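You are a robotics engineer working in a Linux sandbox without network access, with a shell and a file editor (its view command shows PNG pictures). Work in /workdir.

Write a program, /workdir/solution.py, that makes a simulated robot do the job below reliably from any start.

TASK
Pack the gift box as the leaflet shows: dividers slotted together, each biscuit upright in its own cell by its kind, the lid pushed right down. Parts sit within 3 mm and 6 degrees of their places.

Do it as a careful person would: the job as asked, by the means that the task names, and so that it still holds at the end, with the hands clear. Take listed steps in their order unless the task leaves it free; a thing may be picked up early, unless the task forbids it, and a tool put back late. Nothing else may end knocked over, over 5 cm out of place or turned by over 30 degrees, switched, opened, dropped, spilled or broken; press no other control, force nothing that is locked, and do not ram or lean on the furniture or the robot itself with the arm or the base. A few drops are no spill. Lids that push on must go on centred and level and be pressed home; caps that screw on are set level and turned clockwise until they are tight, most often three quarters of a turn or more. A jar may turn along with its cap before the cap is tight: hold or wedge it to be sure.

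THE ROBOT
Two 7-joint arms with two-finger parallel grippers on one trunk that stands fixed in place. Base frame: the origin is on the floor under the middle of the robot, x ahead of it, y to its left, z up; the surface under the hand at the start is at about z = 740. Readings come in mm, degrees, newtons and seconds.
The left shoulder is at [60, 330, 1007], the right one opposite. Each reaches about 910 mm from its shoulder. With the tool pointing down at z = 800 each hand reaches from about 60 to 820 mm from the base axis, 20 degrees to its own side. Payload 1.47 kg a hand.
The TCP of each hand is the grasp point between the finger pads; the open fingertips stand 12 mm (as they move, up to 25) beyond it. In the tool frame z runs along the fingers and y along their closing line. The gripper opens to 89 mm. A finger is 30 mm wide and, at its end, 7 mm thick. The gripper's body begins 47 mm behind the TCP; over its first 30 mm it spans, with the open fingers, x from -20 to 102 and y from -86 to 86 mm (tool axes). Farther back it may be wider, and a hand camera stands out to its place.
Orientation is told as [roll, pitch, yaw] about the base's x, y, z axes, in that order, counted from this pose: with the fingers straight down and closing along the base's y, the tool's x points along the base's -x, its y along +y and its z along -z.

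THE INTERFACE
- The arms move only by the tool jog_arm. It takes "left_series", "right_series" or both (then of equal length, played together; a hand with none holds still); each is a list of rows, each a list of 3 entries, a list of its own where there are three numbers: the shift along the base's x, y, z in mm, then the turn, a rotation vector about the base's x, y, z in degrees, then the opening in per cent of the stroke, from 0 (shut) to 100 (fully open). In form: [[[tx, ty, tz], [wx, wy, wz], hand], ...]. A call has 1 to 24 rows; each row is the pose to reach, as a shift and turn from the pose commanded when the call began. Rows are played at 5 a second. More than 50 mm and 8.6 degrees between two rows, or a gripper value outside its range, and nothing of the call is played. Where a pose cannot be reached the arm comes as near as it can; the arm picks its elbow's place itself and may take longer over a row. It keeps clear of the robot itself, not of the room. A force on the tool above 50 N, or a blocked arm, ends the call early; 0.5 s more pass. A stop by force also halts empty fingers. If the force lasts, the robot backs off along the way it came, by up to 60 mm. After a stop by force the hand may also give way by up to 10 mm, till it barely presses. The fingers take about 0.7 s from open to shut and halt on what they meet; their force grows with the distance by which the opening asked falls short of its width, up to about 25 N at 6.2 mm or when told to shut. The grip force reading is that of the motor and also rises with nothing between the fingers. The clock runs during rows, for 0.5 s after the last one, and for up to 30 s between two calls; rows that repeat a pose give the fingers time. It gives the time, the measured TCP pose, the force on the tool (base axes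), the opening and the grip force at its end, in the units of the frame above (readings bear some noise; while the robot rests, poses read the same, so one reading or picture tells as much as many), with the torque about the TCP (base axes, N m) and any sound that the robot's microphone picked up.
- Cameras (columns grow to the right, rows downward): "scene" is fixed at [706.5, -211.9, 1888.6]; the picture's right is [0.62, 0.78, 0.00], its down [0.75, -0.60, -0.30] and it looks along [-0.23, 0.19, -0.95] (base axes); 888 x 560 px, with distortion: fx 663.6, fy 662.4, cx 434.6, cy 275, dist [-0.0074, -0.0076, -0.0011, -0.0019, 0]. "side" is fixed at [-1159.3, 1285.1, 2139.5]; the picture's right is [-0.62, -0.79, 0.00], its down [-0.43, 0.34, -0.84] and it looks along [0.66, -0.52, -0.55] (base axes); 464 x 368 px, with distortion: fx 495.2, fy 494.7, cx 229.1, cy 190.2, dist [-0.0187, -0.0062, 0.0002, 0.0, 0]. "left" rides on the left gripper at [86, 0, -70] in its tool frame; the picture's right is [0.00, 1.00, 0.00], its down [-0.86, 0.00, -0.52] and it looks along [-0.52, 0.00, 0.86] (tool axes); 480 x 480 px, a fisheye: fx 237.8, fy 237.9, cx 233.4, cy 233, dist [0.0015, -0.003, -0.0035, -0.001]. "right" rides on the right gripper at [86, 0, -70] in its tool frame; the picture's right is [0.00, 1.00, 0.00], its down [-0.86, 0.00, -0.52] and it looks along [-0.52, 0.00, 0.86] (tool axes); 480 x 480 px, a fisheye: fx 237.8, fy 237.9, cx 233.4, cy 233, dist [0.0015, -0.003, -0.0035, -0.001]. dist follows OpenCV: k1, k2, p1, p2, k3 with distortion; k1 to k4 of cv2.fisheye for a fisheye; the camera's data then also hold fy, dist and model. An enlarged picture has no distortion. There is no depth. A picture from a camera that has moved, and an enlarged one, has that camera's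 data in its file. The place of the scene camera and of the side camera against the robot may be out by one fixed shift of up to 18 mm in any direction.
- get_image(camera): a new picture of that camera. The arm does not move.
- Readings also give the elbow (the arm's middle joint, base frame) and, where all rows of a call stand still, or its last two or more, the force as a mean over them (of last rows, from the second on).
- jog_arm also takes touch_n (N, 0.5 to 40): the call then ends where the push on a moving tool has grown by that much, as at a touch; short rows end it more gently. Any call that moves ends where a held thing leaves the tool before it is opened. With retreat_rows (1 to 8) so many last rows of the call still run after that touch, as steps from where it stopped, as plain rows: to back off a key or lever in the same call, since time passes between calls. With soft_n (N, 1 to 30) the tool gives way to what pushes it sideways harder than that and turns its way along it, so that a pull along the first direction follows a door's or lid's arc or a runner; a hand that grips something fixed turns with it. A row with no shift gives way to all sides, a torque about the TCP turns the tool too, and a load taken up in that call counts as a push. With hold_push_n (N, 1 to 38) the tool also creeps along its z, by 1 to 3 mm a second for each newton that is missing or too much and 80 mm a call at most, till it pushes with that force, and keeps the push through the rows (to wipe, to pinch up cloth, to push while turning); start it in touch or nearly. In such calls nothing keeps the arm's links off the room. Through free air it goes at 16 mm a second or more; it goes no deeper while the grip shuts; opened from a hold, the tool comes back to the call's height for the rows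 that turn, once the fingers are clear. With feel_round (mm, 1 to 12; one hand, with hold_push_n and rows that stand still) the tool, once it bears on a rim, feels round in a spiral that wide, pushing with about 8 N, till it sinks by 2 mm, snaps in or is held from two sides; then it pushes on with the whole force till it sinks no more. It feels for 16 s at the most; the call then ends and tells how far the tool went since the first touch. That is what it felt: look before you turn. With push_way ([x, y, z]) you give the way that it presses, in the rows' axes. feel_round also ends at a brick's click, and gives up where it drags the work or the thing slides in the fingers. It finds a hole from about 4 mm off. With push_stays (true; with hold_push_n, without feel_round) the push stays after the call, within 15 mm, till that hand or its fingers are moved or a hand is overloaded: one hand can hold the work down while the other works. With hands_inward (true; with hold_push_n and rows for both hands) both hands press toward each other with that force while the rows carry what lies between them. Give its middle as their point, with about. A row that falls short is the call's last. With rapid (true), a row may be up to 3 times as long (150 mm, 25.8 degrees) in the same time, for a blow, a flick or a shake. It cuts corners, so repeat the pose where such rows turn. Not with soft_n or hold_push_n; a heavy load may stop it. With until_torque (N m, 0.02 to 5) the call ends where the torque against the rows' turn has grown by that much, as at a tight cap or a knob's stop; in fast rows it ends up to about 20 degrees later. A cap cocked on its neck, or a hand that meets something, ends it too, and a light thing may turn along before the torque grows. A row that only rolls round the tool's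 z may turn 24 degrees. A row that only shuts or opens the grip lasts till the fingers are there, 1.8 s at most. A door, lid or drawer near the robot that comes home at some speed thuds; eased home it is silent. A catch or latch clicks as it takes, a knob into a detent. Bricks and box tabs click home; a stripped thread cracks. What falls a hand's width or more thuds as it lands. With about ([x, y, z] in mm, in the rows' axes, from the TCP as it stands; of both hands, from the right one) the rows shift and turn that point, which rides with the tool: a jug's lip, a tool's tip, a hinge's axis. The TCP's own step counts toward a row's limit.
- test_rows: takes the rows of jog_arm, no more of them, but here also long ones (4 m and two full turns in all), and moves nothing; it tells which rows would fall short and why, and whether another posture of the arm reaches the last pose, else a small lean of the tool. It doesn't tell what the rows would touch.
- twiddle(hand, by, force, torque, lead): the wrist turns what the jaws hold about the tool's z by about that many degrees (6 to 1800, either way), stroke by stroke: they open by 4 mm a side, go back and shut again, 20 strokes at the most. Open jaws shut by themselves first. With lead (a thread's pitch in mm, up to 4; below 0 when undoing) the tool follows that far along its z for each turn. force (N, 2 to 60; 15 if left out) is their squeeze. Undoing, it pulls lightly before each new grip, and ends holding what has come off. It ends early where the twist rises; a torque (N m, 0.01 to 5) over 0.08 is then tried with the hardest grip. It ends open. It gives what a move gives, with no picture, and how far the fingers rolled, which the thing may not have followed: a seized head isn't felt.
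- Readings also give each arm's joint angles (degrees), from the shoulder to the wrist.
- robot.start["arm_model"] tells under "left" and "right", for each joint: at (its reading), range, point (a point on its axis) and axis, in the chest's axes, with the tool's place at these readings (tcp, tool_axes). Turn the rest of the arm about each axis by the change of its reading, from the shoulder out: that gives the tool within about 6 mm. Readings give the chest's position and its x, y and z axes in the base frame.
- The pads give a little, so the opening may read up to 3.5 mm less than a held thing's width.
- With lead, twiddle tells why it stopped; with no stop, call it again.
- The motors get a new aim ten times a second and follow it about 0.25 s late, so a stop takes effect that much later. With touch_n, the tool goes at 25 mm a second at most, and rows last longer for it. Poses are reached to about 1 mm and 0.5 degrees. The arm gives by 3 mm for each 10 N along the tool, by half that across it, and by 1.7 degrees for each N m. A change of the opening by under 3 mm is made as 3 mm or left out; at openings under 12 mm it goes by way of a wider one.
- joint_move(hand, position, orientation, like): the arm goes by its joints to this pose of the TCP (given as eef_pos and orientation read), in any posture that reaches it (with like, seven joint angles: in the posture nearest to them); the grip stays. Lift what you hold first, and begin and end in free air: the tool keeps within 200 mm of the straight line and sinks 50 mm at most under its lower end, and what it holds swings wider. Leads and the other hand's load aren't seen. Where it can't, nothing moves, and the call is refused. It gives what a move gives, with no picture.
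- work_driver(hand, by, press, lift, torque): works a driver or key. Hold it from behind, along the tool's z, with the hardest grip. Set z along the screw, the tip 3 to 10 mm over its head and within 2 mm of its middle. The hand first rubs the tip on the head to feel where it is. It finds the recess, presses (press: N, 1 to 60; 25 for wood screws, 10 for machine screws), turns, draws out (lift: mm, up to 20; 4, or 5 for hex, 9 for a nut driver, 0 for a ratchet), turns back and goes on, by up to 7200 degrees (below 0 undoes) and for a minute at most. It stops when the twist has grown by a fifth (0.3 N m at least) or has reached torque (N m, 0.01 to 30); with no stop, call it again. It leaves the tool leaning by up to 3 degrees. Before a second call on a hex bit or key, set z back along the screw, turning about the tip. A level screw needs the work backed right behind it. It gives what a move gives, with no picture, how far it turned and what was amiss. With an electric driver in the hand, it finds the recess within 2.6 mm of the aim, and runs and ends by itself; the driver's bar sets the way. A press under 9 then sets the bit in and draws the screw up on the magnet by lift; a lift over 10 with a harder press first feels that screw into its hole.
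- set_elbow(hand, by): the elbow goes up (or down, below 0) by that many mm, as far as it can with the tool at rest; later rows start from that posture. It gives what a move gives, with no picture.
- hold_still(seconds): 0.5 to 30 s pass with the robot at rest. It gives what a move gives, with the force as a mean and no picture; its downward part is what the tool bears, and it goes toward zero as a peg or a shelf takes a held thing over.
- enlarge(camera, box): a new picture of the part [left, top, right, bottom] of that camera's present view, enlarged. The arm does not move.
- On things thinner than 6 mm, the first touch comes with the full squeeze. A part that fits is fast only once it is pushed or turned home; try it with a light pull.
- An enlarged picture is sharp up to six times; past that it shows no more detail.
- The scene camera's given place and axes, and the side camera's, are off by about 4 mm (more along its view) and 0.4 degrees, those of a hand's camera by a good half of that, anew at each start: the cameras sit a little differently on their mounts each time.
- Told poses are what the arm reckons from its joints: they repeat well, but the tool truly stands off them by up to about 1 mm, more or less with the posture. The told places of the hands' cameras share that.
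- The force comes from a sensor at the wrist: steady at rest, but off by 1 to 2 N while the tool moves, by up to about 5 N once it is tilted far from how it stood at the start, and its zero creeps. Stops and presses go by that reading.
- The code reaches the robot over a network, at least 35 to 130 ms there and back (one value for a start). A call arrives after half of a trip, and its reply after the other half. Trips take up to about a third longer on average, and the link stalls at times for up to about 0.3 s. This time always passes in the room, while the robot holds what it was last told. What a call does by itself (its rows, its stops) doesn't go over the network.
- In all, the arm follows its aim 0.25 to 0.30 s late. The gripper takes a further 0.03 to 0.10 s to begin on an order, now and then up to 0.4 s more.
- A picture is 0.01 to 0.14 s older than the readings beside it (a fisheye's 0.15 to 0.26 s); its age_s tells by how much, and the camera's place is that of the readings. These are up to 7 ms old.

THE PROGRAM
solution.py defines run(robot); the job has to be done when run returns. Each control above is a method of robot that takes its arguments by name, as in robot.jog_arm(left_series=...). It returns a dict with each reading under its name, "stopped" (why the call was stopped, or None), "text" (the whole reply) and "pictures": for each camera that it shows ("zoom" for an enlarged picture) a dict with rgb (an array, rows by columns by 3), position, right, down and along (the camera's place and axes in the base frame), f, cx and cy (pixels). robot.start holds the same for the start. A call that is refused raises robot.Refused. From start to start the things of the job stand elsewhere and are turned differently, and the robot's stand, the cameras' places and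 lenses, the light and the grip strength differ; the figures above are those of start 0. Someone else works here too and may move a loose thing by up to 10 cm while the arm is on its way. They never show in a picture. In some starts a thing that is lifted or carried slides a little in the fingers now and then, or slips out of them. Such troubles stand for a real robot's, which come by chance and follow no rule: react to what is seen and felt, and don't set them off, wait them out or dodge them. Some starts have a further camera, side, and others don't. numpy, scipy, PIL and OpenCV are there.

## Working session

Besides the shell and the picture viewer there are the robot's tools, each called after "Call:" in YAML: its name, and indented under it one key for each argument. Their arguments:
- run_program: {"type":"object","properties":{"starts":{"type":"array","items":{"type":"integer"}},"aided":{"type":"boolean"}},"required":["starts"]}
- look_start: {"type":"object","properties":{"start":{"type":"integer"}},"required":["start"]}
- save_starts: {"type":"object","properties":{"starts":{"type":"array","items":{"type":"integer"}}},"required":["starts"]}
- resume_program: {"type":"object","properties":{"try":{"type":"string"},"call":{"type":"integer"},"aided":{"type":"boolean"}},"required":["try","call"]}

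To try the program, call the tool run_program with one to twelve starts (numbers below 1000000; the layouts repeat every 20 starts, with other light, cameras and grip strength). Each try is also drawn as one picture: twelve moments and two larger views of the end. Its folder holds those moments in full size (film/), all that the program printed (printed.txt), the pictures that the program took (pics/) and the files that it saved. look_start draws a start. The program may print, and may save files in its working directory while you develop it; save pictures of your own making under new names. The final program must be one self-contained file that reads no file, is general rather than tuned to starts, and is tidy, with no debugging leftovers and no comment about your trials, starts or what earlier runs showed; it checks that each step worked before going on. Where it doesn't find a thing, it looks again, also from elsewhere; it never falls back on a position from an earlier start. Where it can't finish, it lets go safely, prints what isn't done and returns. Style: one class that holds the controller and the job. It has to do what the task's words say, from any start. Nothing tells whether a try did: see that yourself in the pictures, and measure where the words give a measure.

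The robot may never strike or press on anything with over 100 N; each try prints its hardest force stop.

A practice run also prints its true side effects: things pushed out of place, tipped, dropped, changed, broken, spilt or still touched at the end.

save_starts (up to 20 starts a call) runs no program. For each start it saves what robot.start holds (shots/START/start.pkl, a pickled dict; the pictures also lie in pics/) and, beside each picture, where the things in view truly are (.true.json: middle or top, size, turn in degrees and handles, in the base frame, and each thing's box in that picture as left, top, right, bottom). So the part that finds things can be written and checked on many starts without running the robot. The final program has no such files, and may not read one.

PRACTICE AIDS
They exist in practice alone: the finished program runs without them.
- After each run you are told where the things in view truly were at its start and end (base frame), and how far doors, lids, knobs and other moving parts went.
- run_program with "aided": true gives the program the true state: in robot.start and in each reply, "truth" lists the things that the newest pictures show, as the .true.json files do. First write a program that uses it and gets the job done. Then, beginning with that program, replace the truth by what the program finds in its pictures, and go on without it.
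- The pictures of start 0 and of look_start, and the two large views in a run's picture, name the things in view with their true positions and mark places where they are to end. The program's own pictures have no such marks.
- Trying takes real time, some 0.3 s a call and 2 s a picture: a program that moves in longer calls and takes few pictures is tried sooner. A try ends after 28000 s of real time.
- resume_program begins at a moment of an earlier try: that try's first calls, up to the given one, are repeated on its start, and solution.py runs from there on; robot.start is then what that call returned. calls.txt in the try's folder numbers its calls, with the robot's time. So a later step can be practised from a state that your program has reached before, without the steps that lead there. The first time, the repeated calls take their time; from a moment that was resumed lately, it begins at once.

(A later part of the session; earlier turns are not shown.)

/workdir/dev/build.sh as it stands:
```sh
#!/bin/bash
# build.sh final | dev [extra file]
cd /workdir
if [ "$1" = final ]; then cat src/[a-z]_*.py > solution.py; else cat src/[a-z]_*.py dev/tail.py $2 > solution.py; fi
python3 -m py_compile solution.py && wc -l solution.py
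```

View /workdir/v/m.png

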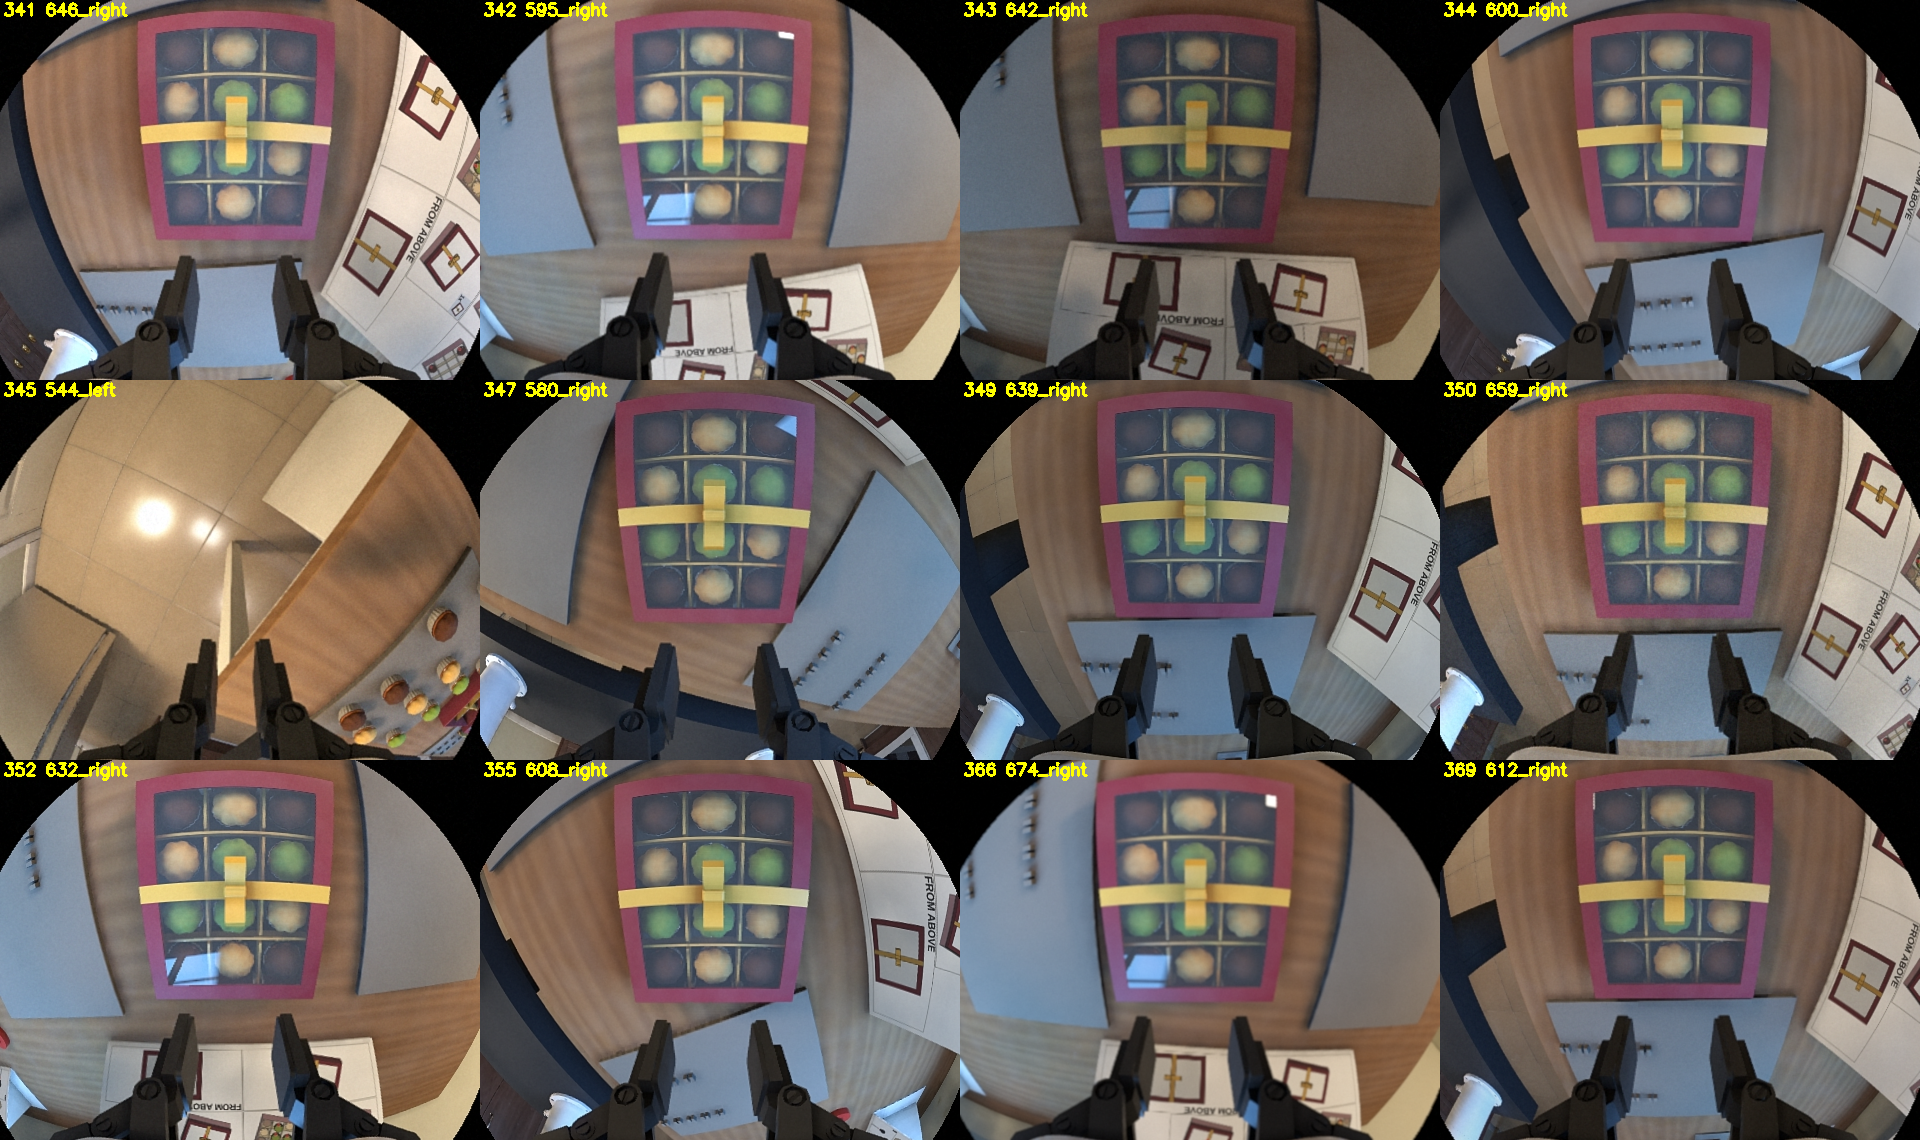

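Call:
run_program:
  starts: [5,9,1,17,10,13]
  aided: true

```text
start 5: the program ran to its end; ended at 133 s after 80 calls; force stops 0; side effects: none; picture: runs/042_start5/film.png
truly, at the start (base frame, mm): gift box middle [512.0, 45.0, 761.0], turned -81.0 degrees; long divider middle [290.0, -265.0, 762.0], turned -86.0 degrees; long divider middle [320.0, -263.0, 762.0], turned -86.0 degrees; short divider middle [351.0, -261.0, 762.0], turned -86.0 degrees; short divider middle [382.0, -259.0, 762.0], turned -86.0 degrees; short divider middle [413.0, -257.0, 762.0], turned -86.0 degrees; chocolate sandwich biscuit middle [356.0, 442.0, 766.0], turned -129.0 degrees; vanilla sandwich biscuit middle [332.0, 372.0, 766.0], turned -113.0 degrees; pistachio sandwich biscuit middle [338.0, 254.0, 766.0], turned -15.0 degrees; chocolate sandwich biscuit middle [427.0, 425.0, 766.0], turned 159.0 degrees; vanilla sandwich biscuit middle [427.0, 340.0, 766.0], turned -178.0 degrees; pistachio sandwich biscuit middle [427.0, 255.0, 766.0], turned -155.0 degrees; pistachio sandwich biscuit middle [503.0, 255.0, 766.0], turned -132.0 degrees; vanilla sandwich biscuit middle [503.0, 340.0, 766.0], turned -109.0 degrees; chocolate sandwich biscuit middle [535.0, 455.0, 766.0], turned 13.0 degrees; pistachio sandwich biscuit middle [570.0, 204.0, 766.0], turned 1.0 degrees
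truly, at the end (base frame, mm): gift box middle [513.0, 45.0, 761.0], turned -81.0 degrees; long divider middle [290.0, -265.0, 762.0], turned -86.0 degrees; long divider middle [321.0, -263.0, 762.0], turned -86.0 degrees; short divider middle [352.0, -261.0, 762.0], turned -86.0 degrees; short divider middle [383.0, -259.0, 762.0], turned -86.0 degrees; short divider middle [513.0, 45.0, 756.0], turned 9.0 degrees; chocolate sandwich biscuit middle [356.0, 442.0, 766.0], turned -129.0 degrees; vanilla sandwich biscuit middle [332.0, 372.0, 766.0], turned -113.0 degrees; pistachio sandwich biscuit middle [338.0, 254.0, 766.0], turned -15.0 degrees; chocolate sandwich biscuit middle [427.0, 425.0, 766.0], turned 159.0 degrees; vanilla sandwich biscuit middle [427.0, 340.0, 766.0], turned -178.0 degrees; pistachio sandwich biscuit middle [427.0, 255.0, 766.0], turned -155.0 degrees; pistachio sandwich biscuit middle [503.0, 255.0, 766.0], turned -132.0 degrees; vanilla sandwich biscuit middle [503.0, 340.0, 766.0], turned -109.0 degrees; chocolate sandwich biscuit middle [535.0, 455.0, 766.0], turned 13.0 degrees; pistachio sandwich biscuit middle [570.0, 204.0, 766.0], turned 1.0 degrees

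start 9: the program ran to its end; ended at 164 s after 98 calls; force stops 0; side effects: none; picture: runs/042_start9/film.png
truly, at the start (base frame, mm): gift box middle [572.0, 84.0, 761.0], turned -92.0 degrees; long divider middle [405.0, -190.0, 762.0], turned -90.0 degrees; long divider middle [436.0, -190.0, 762.0], turned -90.0 degrees; short divider middle [467.0, -190.0, 762.0], turned -90.0 degrees; short divider middle [498.0, -190.0, 762.0], turned -90.0 degrees; short divider middle [529.0, -190.0, 762.0], turned -90.0 degrees; chocolate sandwich biscuit middle [431.0, 482.0, 766.0], turned 100.0 degrees; vanilla sandwich biscuit middle [445.0, 395.0, 766.0], turned 111.0 degrees; pistachio sandwich biscuit middle [442.0, 243.0, 762.0], turned 8.0 degrees; chocolate sandwich biscuit middle [524.0, 476.0, 766.0], turned 157.0 degrees; vanilla sandwich biscuit middle [520.0, 392.0, 766.0], turned 180.0 degrees; pistachio sandwich biscuit middle [517.0, 307.0, 766.0], turned -157.0 degrees; pistachio sandwich biscuit middle [592.0, 276.0, 766.0], turned -73.0 degrees; vanilla sandwich biscuit middle [596.0, 388.0, 766.0], turned -111.0 degrees; chocolate sandwich biscuit middle [595.0, 515.0, 766.0], turned 158.0 degrees; pistachio sandwich biscuit middle [671.0, 253.0, 766.0], turned 70.0 degrees
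truly, at the end (base frame, mm): gift box middle [572.0, 84.0, 761.0], turned -92.0 degrees; long divider middle [405.0, -190.0, 762.0], turned -90.0 degrees; long divider middle [436.0, -190.0, 762.0], turned -90.0 degrees; short divider middle [467.0, -190.0, 762.0], turned -90.0 degrees; short divider middle [498.0, -190.0, 762.0], turned -90.0 degrees; short divider middle [571.0, 85.0, 756.0], turned -2.0 degrees; chocolate sandwich biscuit middle [431.0, 482.0, 766.0], turned 100.0 degrees; vanilla sandwich biscuit middle [445.0, 395.0, 766.0], turned 111.0 degrees; pistachio sandwich biscuit middle [442.0, 243.0, 762.0], turned 8.0 degrees; chocolate sandwich biscuit middle [524.0, 476.0, 766.0], turned 157.0 degrees; vanilla sandwich biscuit middle [520.0, 392.0, 766.0], turned 180.0 degrees; pistachio sandwich biscuit middle [517.0, 307.0, 766.0], turned -157.0 degrees; pistachio sandwich biscuit middle [592.0, 276.0, 766.0], turned -73.0 degrees; vanilla sandwich biscuit middle [596.0, 388.0, 766.0], turned -111.0 degrees; chocolate sandwich biscuit middle [595.0, 515.0, 766.0], turned 158.0 degrees; pistachio sandwich biscuit middle [671.0, 253.0, 766.0], turned 70.0 degrees

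start 1: the program ran to its end; ended at 164 s after 98 calls; force stops 0; side effects: none; picture: runs/042_start1/film.png
truly, at the start (base frame, mm): gift box middle [475.0, 105.0, 761.0], turned -92.0 degrees; long divider middle [237.0, -217.0, 762.0], turned -88.0 degrees; long divider middle [268.0, -216.0, 762.0], turned -88.0 degrees; short divider middle [299.0, -215.0, 762.0], turned -88.0 degrees; short divider middle [330.0, -214.0, 762.0], turned -88.0 degrees; short divider middle [361.0, -213.0, 762.0], turned -88.0 degrees; chocolate sandwich biscuit middle [254.0, 506.0, 766.0], turned -38.0 degrees; vanilla sandwich biscuit middle [255.0, 404.0, 766.0], turned 59.0 degrees; pistachio sandwich biscuit middle [288.0, 300.0, 766.0], turned 138.0 degrees; chocolate sandwich biscuit middle [354.0, 508.0, 766.0], turned 61.0 degrees; vanilla sandwich biscuit middle [327.0, 377.0, 766.0], turned 125.0 degrees; pistachio sandwich biscuit middle [364.0, 302.0, 766.0], turned -153.0 degrees; pistachio sandwich biscuit middle [440.0, 305.0, 766.0], turned -130.0 degrees; vanilla sandwich biscuit middle [437.0, 390.0, 766.0], turned -107.0 degrees; chocolate sandwich biscuit middle [457.0, 496.0, 766.0], turned -67.0 degrees; pistachio sandwich biscuit middle [537.0, 283.0, 766.0], turned 117.0 degrees
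truly, at the end (base frame, mm): gift box middle [476.0, 105.0, 761.0], turned -92.0 degrees; long divider middle [237.0, -217.0, 762.0], turned -88.0 degrees; long divider middle [268.0, -216.0, 762.0], turned -88.0 degrees; short divider middle [299.0, -215.0, 762.0], turned -88.0 degrees; short divider middle [330.0, -214.0, 762.0], turned -88.0 degrees; short divider middle [476.0, 106.0, 756.0], turned -2.0 degrees; chocolate sandwich biscuit middle [254.0, 506.0, 766.0], turned -38.0 degrees; vanilla sandwich biscuit middle [255.0, 404.0, 766.0], turned 59.0 degrees; pistachio sandwich biscuit middle [288.0, 300.0, 766.0], turned 138.0 degrees; chocolate sandwich biscuit middle [354.0, 508.0, 766.0], turned 61.0 degrees; vanilla sandwich biscuit middle [327.0, 377.0, 766.0], turned 125.0 degrees; pistachio sandwich biscuit middle [364.0, 302.0, 766.0], turned -153.0 degrees; pistachio sandwich biscuit middle [440.0, 305.0, 766.0], turned -130.0 degrees; vanilla sandwich biscuit middle [437.0, 390.0, 766.0], turned -107.0 degrees; chocolate sandwich biscuit middle [457.0, 496.0, 766.0], turned -67.0 degrees; pistachio sandwich biscuit middle [537.0, 283.0, 766.0], turned 117.0 degrees

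start 17: the program ran to its end; ended at 149 s after 98 calls; force stops 0; side effects: none; picture: runs/042_start17/film.png
truly, at the start (base frame, mm): gift box middle [485.0, -59.0, 761.0], turned -168.0 degrees; long divider middle [297.0, -358.0, 762.0], turned -85.0 degrees; long divider middle [328.0, -356.0, 762.0], turned -85.0 degrees; short divider middle [359.0, -353.0, 762.0], turned -85.0 degrees; short divider middle [390.0, -351.0, 762.0], turned -85.0 degrees; short divider middle [421.0, -348.0, 762.0], turned -85.0 degrees; chocolate sandwich biscuit middle [351.0, 320.0, 766.0], turned 89.0 degrees; vanilla sandwich biscuit middle [349.0, 235.0, 766.0], turned 112.0 degrees; pistachio sandwich biscuit middle [352.0, 83.0, 762.0], turned -14.0 degrees; chocolate sandwich biscuit middle [401.0, 386.0, 762.0], turned -107.0 degrees; vanilla sandwich biscuit middle [425.0, 233.0, 766.0], turned -179.0 degrees; pistachio sandwich biscuit middle [424.0, 148.0, 766.0], turned -156.0 degrees; pistachio sandwich biscuit middle [504.0, 109.0, 766.0], turned 44.0 degrees; vanilla sandwich biscuit middle [498.0, 277.0, 766.0], turned 22.0 degrees; chocolate sandwich biscuit middle [511.0, 363.0, 766.0], turned 102.0 degrees; pistachio sandwich biscuit middle [579.0, 105.0, 766.0], turned -36.0 degrees
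truly, at the end (base frame, mm): gift box middle [486.0, -59.0, 761.0], turned -168.0 degrees; long divider middle [297.0, -358.0, 762.0], turned -85.0 degrees; long divider middle [328.0, -356.0, 762.0], turned -85.0 degrees; short divider middle [359.0, -353.0, 762.0], turned -85.0 degrees; short divider middle [390.0, -351.0, 762.0], turned -85.0 degrees; short divider middle [486.0, -58.0, 756.0], turned -78.0 degrees; chocolate sandwich biscuit middle [351.0, 320.0, 766.0], turned 89.0 degrees; vanilla sandwich biscuit middle [349.0, 235.0, 766.0], turned 112.0 degrees; pistachio sandwich biscuit middle [352.0, 83.0, 762.0], turned -14.0 degrees; chocolate sandwich biscuit middle [401.0, 386.0, 762.0], turned -107.0 degrees; vanilla sandwich biscuit middle [425.0, 233.0, 766.0], turned -179.0 degrees; pistachio sandwich biscuit middle [424.0, 148.0, 766.0], turned -156.0 degrees; pistachio sandwich biscuit middle [504.0, 109.0, 766.0], turned 44.0 degrees; vanilla sandwich biscuit middle [498.0, 277.0, 766.0], turned 22.0 degrees; chocolate sandwich biscuit middle [511.0, 363.0, 766.0], turned 102.0 degrees; pistachio sandwich biscuit middle [579.0, 105.0, 766.0], turned -36.0 degrees

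start 10: the program ran to its end; ended at 159 s after 99 calls; force stops 0; side effects: none; picture: runs/042_start10/film.png
truly, at the start (base frame, mm): gift box middle [581.0, -1.0, 761.0], turned -91.0 degrees; long divider middle [400.0, -296.0, 762.0], turned -90.0 degrees; long divider middle [431.0, -296.0, 762.0], turned -90.0 degrees; short divider middle [462.0, -296.0, 762.0], turned -90.0 degrees; short divider middle [493.0, -296.0, 762.0], turned -90.0 degrees; short divider middle [524.0, -297.0, 762.0], turned -90.0 degrees; chocolate sandwich biscuit middle [451.0, 375.0, 766.0], turned 90.0 degrees; vanilla sandwich biscuit middle [451.0, 290.0, 766.0], turned 113.0 degrees; pistachio sandwich biscuit middle [429.0, 169.0, 766.0], turned -143.0 degrees; chocolate sandwich biscuit middle [537.0, 365.0, 766.0], turned 177.0 degrees; vanilla sandwich biscuit middle [530.0, 270.0, 766.0], turned -110.0 degrees; pistachio sandwich biscuit middle [525.0, 160.0, 766.0], turned 137.0 degrees; pistachio sandwich biscuit middle [597.0, 159.0, 766.0], turned 8.0 degrees; vanilla sandwich biscuit middle [603.0, 290.0, 766.0], turned -109.0 degrees; chocolate sandwich biscuit middle [597.0, 422.0, 766.0], turned 2.0 degrees; pistachio sandwich biscuit middle [705.0, 136.0, 761.0], turned 101.0 degrees
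truly, at the end (base frame, mm): gift box middle [581.0, -1.0, 761.0], turned -91.0 degrees; long divider middle [400.0, -296.0, 762.0], turned -90.0 degrees; long divider middle [431.0, -296.0, 762.0], turned -90.0 degrees; short divider middle [462.0, -296.0, 762.0], turned -90.0 degrees; short divider middle [493.0, -296.0, 762.0], turned -90.0 degrees; short divider middle [581.0, 0.0, 756.0], turned -1.0 degrees; chocolate sandwich biscuit middle [451.0, 375.0, 766.0], turned 90.0 degrees; vanilla sandwich biscuit middle [451.0, 290.0, 766.0], turned 113.0 degrees; pistachio sandwich biscuit middle [429.0, 169.0, 766.0], turned -143.0 degrees; chocolate sandwich biscuit middle [537.0, 365.0, 766.0], turned 177.0 degrees; vanilla sandwich biscuit middle [530.0, 270.0, 766.0], turned -110.0 degrees; pistachio sandwich biscuit middle [525.0, 160.0, 766.0], turned 137.0 degrees; pistachio sandwich biscuit middle [597.0, 159.0, 766.0], turned 8.0 degrees; vanilla sandwich biscuit middle [603.0, 290.0, 766.0], turned -109.0 degrees; chocolate sandwich biscuit middle [597.0, 422.0, 766.0], turned 2.0 degrees; pistachio sandwich biscuit middle [705.0, 136.0, 761.0], turned 101.0 degrees

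start 13: the program ran to its end; ended at 163 s after 97 calls; force stops 0; side effects: none; picture: runs/042_start13/film.png
truly, at the start (base frame, mm): gift box middle [423.0, 53.0, 761.0], turned 168.0 degrees; long divider middle [255.0, -260.0, 762.0], turned -91.0 degrees; long divider middle [286.0, -261.0, 762.0], turned -91.0 degrees; short divider middle [317.0, -261.0, 762.0], turned -91.0 degrees; short divider middle [348.0, -262.0, 762.0], turned -91.0 degrees; short divider middle [379.0, -263.0, 762.0], turned -91.0 degrees; chocolate sandwich biscuit middle [288.0, 407.0, 766.0], turned 89.0 degrees; vanilla sandwich biscuit middle [287.0, 322.0, 766.0], turned 112.0 degrees; pistachio sandwich biscuit middle [263.0, 230.0, 766.0], turned -109.0 degrees; chocolate sandwich biscuit middle [367.0, 427.0, 766.0], turned -129.0 degrees; vanilla sandwich biscuit middle [372.0, 359.0, 766.0], turned 15.0 degrees; pistachio sandwich biscuit middle [362.0, 236.0, 766.0], turned -156.0 degrees; pistachio sandwich biscuit middle [443.0, 224.0, 766.0], turned -49.0 degrees; vanilla sandwich biscuit middle [439.0, 321.0, 766.0], turned -110.0 degrees; chocolate sandwich biscuit middle [440.0, 406.0, 766.0], turned -87.0 degrees; pistachio sandwich biscuit middle [549.0, 213.0, 766.0], turned 91.0 degrees
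truly, at the end (base frame, mm): gift box middle [423.0, 53.0, 761.0], turned 168.0 degrees; long divider middle [255.0, -260.0, 762.0], turned -91.0 degrees; long divider middle [286.0, -261.0, 762.0], turned -91.0 degrees; short divider middle [317.0, -261.0, 762.0], turned -91.0 degrees; short divider middle [348.0, -262.0, 762.0], turned -91.0 degrees; short divider middle [424.0, 54.0, 756.0], turned -101.0 degrees; chocolate sandwich biscuit middle [288.0, 407.0, 766.0], turned 89.0 degrees; vanilla sandwich biscuit middle [287.0, 322.0, 766.0], turned 112.0 degrees; pistachio sandwich biscuit middle [263.0, 230.0, 766.0], turned -109.0 degrees; chocolate sandwich biscuit middle [367.0, 427.0, 766.0], turned -129.0 degrees; vanilla sandwich biscuit middle [372.0, 359.0, 766.0], turned 15.0 degrees; pistachio sandwich biscuit middle [362.0, 236.0, 766.0], turned -156.0 degrees; pistachio sandwich biscuit middle [443.0, 224.0, 766.0], turned -49.0 degrees; vanilla sandwich biscuit middle [439.0, 321.0, 766.0], turned -110.0 degrees; chocolate sandwich biscuit middle [440.0, 406.0, 766.0], turned -87.0 degrees; pistachio sandwich biscuit middle [549.0, 213.0, 766.0], turned 91.0 degrees
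```

```bash
cd /workdir; for d in runs/042_start*; do echo $d; grep -E "RESULT|shift_lid|take_lid =|thud|left the tool" $d/log.txt | cut -c1-110; done; cat src/c_shapes.py | sed -n 1,207p
```

```text
runs/042_start1
  73.0 < take_lid = T(-0.1 0.0 50.9|0.1 t0.1)
  91.7 > shift_lid right T(360.7 -212.1 761.3|-87.3 t0.7)
 102.3 < take_lid = T(-0.3 0.0 51.5|0.0 t0.4)
 109.4 < shift_lid = True
 114.6 > shift_lid right T(360.9 -211.8 761.8|-87.3 t0.5)
 114.6 < shift_lid = False
 124.0 RESULT gap 9.5 taken True
 153.8 < take_lid = T(0.3 0.0 51.5|-0.0 t0.3)
runs/042_start10
  70.3 < take_lid = T(-0.4 0.0 50.9|-0.2 t0.1)
  90.2 > shift_lid right T(523.5 -297.3 762.2|-90.2 t0.4)
 100.4 < take_lid = T(0.6 0.0 51.1|0.0 t0.1)
 107.3 < shift_lid = True
 111.8 > shift_lid right T(523.5 -297.1 761.0|-90.2 t0.1)
 111.8 < shift_lid = False
 120.7 RESULT gap 9.5 taken True
 148.6 < take_lid = T(-0.9 0.0 51.5|0.0 t0.4)
runs/042_start13
  73.1 < take_lid = T(-0.3 0.0 50.7|0.1 t0.4)
  92.3 > shift_lid right T(378.9 -262.3 762.3|-91.2 t3.4)
 102.9 < take_lid = T(0.4 0.0 50.1|-0.1 t0.3)
 110.1 < shift_lid = True
 114.9 > shift_lid right T(379.2 -262.1 761.8|-91.1 t0.4)
 114.9 < shift_lid = False
 124.5 RESULT gap 9.5 taken True
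 152.1 < take_lid = T(-0.2 0.0 51.2|-0.1 t0.3)
runs/042_start17
  67.4 < take_lid = T(-0.2 0.0 51.5|0.3 t0.1)
  84.9 > shift_lid right T(421.0 -348.0 761.4|-85.4 t1.3)
  94.5 < take_lid = T(-0.3 0.0 51.4|-0.3 t0.3)
 101.3 < shift_lid = True
 105.8 > shift_lid right T(421.0 -348.0 762.1|-85.4 t0.5)
 105.8 < shift_lid = False
 114.2 RESULT gap 10 taken True
 139.4 < take_lid = T(-0.0 0.0 51.2|0.0 t0.2)
runs/042_start5
  67.3 < take_lid = T(0.4 0.0 51.5|-0.1 t0.1)
  86.8 > shift_lid right T(413.9 -256.6 762.9|-86.2 t0.5)
  86.8 < shift_lid = False
  95.3 RESULT gap 24 taken True
 122.8 < take_lid = T(0.3 0.0 51.4|0.0 t0.1)
runs/042_start9
  73.0 < take_lid = T(-0.1 0.0 52.0|0.3 t0.1)
  93.5 > shift_lid right T(529.5 -190.6 761.9|-90.0 t0.2)
 103.4 < take_lid = T(-0.2 0.0 51.0|-0.2 t0.1)
 110.3 < shift_lid = True
 114.8 > shift_lid right T(529.4 -190.7 761.1|-90.0 t0.2)
 114.8 < shift_lid = False
 123.0 RESULT gap 18 taken True
 152.4 < take_lid = T(0.5 0.0 51.2|-0.0 t0.5)


# ---------------------------------------------------------------- box, lid, leaflet

def oblong(size, profile):
    """The magenta box or lid, with its frame under its middle; profile lists its side's corners as (inset, height)."""
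    def outline(eye):
        for out, way, half, reach in ((X, Y, size[0], size[1] - 7), (Y, X, size[1], size[0] - 7)):
            for sign in (1, -1):
                inset, height = max(profile, key=lambda p: (half - p[0] - sign * eye @ out) / (eye[2] - p[1]))
                for step in np.linspace(-reach, reach, int(reach / 1.5)):
                    yield sign * out * (half - inset) + way * step + UP * height, way, sign * out

    return SimpleNamespace(size=size, outline=outline, tint=1)


def plate(length):
    """A yellow divider, with its frame in its middle."""
    def outline(eye):
        for way, first, second in ((X, Y, UP), (UP, X, Y), (Y, UP, X)):
            reach = max(half @ way - 4, 0.4)
            for a, b in product((first, -first), (second, -second)):
                if (eye @ a > half @ first) != (eye @ b > half @ second):
                    for step in np.linspace(-reach, reach, max(int(reach / 1.5), 5)):
                        yield (a + b) * half + way * step, way, b if eye @ a > half @ first else a

    half = np.array([length, DIVIDER_THICKNESS, DIVIDER_HEIGHT]) / 2
    return SimpleNamespace(outline=outline, tint=-1)


BOX_SHAPE = oblong(BOX, [(0, 0), (0, BOX[2] - 1.7), (1, BOX[2])])
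LID_SHAPE = oblong(LID, [(0, 0), (0, LID[2])])


def trace(view, form, frame, reach):
    """Seeks the step in tint within reach pixels of each point of a shape's silhouette."""
    points, along, outward = map(np.array, zip(*form.outline(apply(inverse(frame), view.eye))))
    pixels = project(view, apply(frame, points))
    tangent = unit(project(view, apply(frame, points + along)) - pixels)
    normal = tangent[:, ::-1] * [-1, 1]
    normal *= np.sign(np.sum((project(view, apply(frame, points + outward)) - pixels) * normal, 1))[:, None]
    steps = np.arange(-reach - 2, reach + 2.01, 0.25)
    lines = pixels[:, None] + normal[:, None] * steps[:, None]
    rgb = np.mean([sample(view.rgb, lines + tangent[:, None] * side) for side in (-0.6, 0, 0.6)], 0)
    tint = np.clip(form.tint * colours(rgb)[..., 2], -0.12, 0.55)
    ink = form.tint * rgb @ [1, -2, 1]
    steps, drop, slope = steps[8:-8], tint[:, 2:-14] - tint[:, 14:-2], ink[:, 5:-11] - ink[:, 11:-5]
    coarse = np.argmax(drop * (1 - 0.4 * (steps / reach) ** 2), 1)
    fine = np.argmax(np.where(np.abs(steps - steps[coarse, None]) <= 1.5, slope, 0), 1).clip(2, len(steps) - 3)
    index = np.arange(len(points))
    before, peak, after = (slope[index, fine + k] for k in (-2, 0, 2))
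    offset = steps[fine] + 0.5 * np.clip(0.5 * (before - after) / np.minimum(before - 2 * peak + after, -1e-6), -1, 1)
    seen = np.min([sample(view.free, pixels + normal * k) for k in (-2, 0, 2.5)], 0) > 0.5
    found = seen & (drop[index, coarse] > (0.17 if form.tint > 0 else 0.12)) & (peak >= np.maximum(before, after))
    return SimpleNamespace(points=points[found], along=along[found], seen=points[seen], seen_along=along[seen],
                           rays=sight(view, pixels + normal * offset[:, None])[found] @ view.camera[:3, :3])


def misfit(edges, camera, frame):
    """By how many pixels the traced edges miss the shape."""
    local = inverse(camera) @ frame
    planes = unit(np.cross(apply(local, edges.points), edges.along @ local[:3, :3].T))
    return 238 * np.sum(planes * edges.rays, 1)


def tamed(errors):
    """Errors in pixels, shrunk where they are large, so that stray edges count for little."""
    return 0.5 * np.arcsinh(errors / 0.5)


def fit_shape(views, form, frame, spread, reaches=(8, 4, 2)):
    """Fits a shape to its edges. spread tells how far it may be off in each of its own six freedoms.

    Returns its frame, or None where the pictures don't bear it out."""
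    spread = np.array(spread, float)
    free = np.flatnonzero(spread)
    change = np.zeros(6)

    def errors(values):
        change[free] = values
        moved = frame @ twist(*change)
        return np.concatenate([tamed(misfit(t, v.camera, moved)) for t, v in zip(traces, views)] + [values / spread[free]])

    for reach in reaches:
        traces = [trace(view, form, frame @ twist(*change), reach) for view in views]
        result = least_squares(errors, change[free])
        change[free] = result.x
    seen = np.vstack([t.seen_along for t in traces]).sum(0)
    fitting = np.vstack([t.along for t in traces])[np.abs(result.fun[:-len(free)]) < tamed(1.2)].sum(0)
    ends_missing = spread[0] and fitting[1:].sum() < max(2, 0.2 * seen[1:].sum())
    if ends_missing or fitting.sum() < 0.4 * seen.sum() or fitting[0] < 15:
        return None
    return frame @ twist(*change)


def fit_mount(views, box):
    """Finds how the camera sits on the hand from views of the box; returns that, the box and the share of edges that fit."""
    values = np.zeros(9)

    def unpack(x):
        return twist(*x[:6]), box @ level(x[6], x[7], 0, x[8])

    def errors(x):
        mount, frame = unpack(x)
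        return np.concatenate([misfit(t, v.told @ mount, frame) for t, v in zip(traces, views)]
                              + [x[:3] / 2, x[3:6] / 0.1])

    for reach in (9, 4, 2):
        mount, frame = unpack(values)
        for view in views:
            view.camera = view.told @ mount
        traces = [trace(view, BOX_SHAPE, frame, reach) for view in views]
        values = least_squares(errors, values, loss='soft_l1', f_scale=0.3).x
    mount, frame = unpack(values)
    share = min(np.sum(np.abs(misfit(t, v.told @ mount, frame)) < 1) / max(len(t.seen), 1) for t, v in zip(traces, views))
    return mount, frame, share


def seek_frame(view, lid, base=TABLE):
    """Finds the box, or the lid, which looks like it but has a ribbon, anywhere in a view and at about this height."""
    form = LID_SHAPE if lid else BOX_SHAPE
    top, band, grain = form.size[2], 16 if lid else 4, 3
    magenta = 0
    for height, weight in ((top - 1, 0.6), (top - 6 if lid else 8, 0.4)):
        points, colour, seen = plan(view, base + height, view.eye, 450, grain)
        magenta = magenta + weight * np.where(seen, ramp(colour[..., 2], 0.15, 0.5), 0.4)
    x, y = np.meshgrid(*[np.arange(-48, 49) * grain] * 2)
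    candidates = []
    for yaw in range(0, 180, 3):
        local = apply(level(0, 0, 0, -yaw), np.dstack([x, y, 0 * x]))
        ring = np.abs(np.max(np.abs(local[..., :2]) - form.size[:2], -1) + band / 2) < band / 2
        score = cv2.matchTemplate(np.float32(magenta), np.float32(ring / ring.sum()), cv2.TM_CCORR)
        for _ in range(2):
            _, best, _, (column, row) = cv2.minMaxLoc(score)
            candidates.append((best, *points[row + 48, column + 48, :2], yaw))
            cv2.circle(score, (column, row), 40, 0, -1)
    tried = []
    for best, x, y, yaw in sorted(candidates, reverse=True):
        if best < 0.55 or len(tried) == 5:
            break
        if any(apart((x, y), other) < 12 and abs(wrap(yaw - other[2], 180)) < 5 for other in tried):
            continue
        tried.append((x, y, yaw))
        frame = fit_shape([view], form, level(x, y, base, yaw), (20, 20, 15, 8 * lid, 8 * lid, 10), (12, 8, 4, 2))
        if frame is not None and ribboned(view, form, frame) == lid and (lid or abs(frame[2, 3] - TABLE) < 13):
            return frame
    return None


def ribboned(view, form, frame):
    """Whether a ribbon crosses the long sides near their middle."""
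    spots = [(x, side * (form.size[1] - 2), form.size[2]) for side in (1, -1) for x in range(-30, 31, 2)]
    pixels = project(view, apply(frame, spots))
    return bool(np.sum((colours(sample(view.rgb, pixels))[:, 2] < 0) & (sample(view.free, pixels) > 0.5)) >= 4)


def within(frame, half, points, margin=0):
    """Which points lie over an oblong."""
    return np.all(np.abs(apply(inverse(frame), points)[..., :2]) < np.add(half[:2], margin), -1)


def seek_leaflet(views, box):
    """Points all over the leaflet's stand, with a margin at its ends; it rises from a long white edge on the table."""
    paper = False
    for view in views:
        points, colour, seen = plan(view, TABLE + 1, box[:3, 3], 560, 3)
        wood = np.median(colour[seen & within(box, BOX, points, 60) & ~within(box, BOX, points, 20)], 0)
        white = colour[..., 0] - wood[0] - 0.6 * (colour[..., 1] - wood[1])
        paper = paper | (seen & (white > 0.55) & (np.abs(colour[..., 2]) < 0.2) & ~within(box, BOX, points, 3))
    x, y = np.meshgrid(*[np.arange(-75, 76) * 3] * 2)
    edges = []
    for yaw in range(-40, 41, 2):
        local = apply(level(0, 0, 0, -yaw), np.dstack([x, y, 0 * x]))
        step = np.sign(local[..., 0]) * np.exp(-np.abs(local[..., 0]) / 12) * (np.abs(local[..., 1]) < LEAFLET_WIDTH / 2)
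        score = cv2.filter2D(np.float32(paper), -1, step / step.clip(0).sum(), borderType=cv2.BORDER_CONSTANT)
        _, best, _, (column, row) = cv2.minMaxLoc(score * (points[..., 0] > box[0, 3] + 90))
        edges.append((best, *points[row, column, :2], yaw))
    best, x, y, yaw = max(edges)
    points = [a * LEAFLET_SIDE[1] + b * LEAFLET_SIDE[2] + Y * along * (LEAFLET_WIDTH / 2 + 15)
              for a in np.linspace(0, 1, 23) for b in np.linspace(0, 1, 14) for along in np.linspace(-1, 1, 34)
              if a * b == 0 or (abs(along) == 1 and a + b <= 1)]
    return apply(level(x, y, TABLE, yaw), points) if best > 0.3 else None


def covers(points, eye, place):
    """Whether a thing, given by points all over it, lies in the line of sight to a place."""
    ray = unit(place - eye)
    return np.linalg.norm(np.cross(points - eye, ray), axis=1).min(initial=1000) < 10


def hide_lid(view, lid):
    """Takes what a lid's frame and ribbon cover out of a view; its window stays."""
    rows, columns = np.indices(view.free.shape)
    rays = sight(view, np.dstack([columns, rows])) @ lid[:3, :3]
    eye = apply(inverse(lid), view.eye)
    top, bottom = (np.abs(eye + rays * (height - eye[2]) / np.minimum(rays[..., 2:], -1e-3))[..., :2]
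                   for height in (LID[2], 0))
    window = np.all(top < WINDOW - 2, -1) & (top[..., 0] > 11) & np.all(bottom < LID[:2] - 6, -1)
    beside = np.any(top > LID[:2] + 2, -1) & np.any(bottom > LID[:2] + 2, -1)
    view.free *= window | beside


def rim_points(frame, half, heights):
    """Points round an oblong at these heights."""
    points = [(a, b) for a in np.linspace(-1, 1, 27) for b in (-1, 1)]
    points += [point[::-1] for point in points]
    return apply(frame, [(a * half[0], b * half[1], z) for a, b in points for z in heights])
```

```bash
cd /workdir; dev/build.sh final; python3 dev/names.py | grep -v "unused local"; cp -r src /tmp/src_v12; cp solution.py /tmp/solution_v12.py
```

```text
1592 solution.py
longest line 130
```

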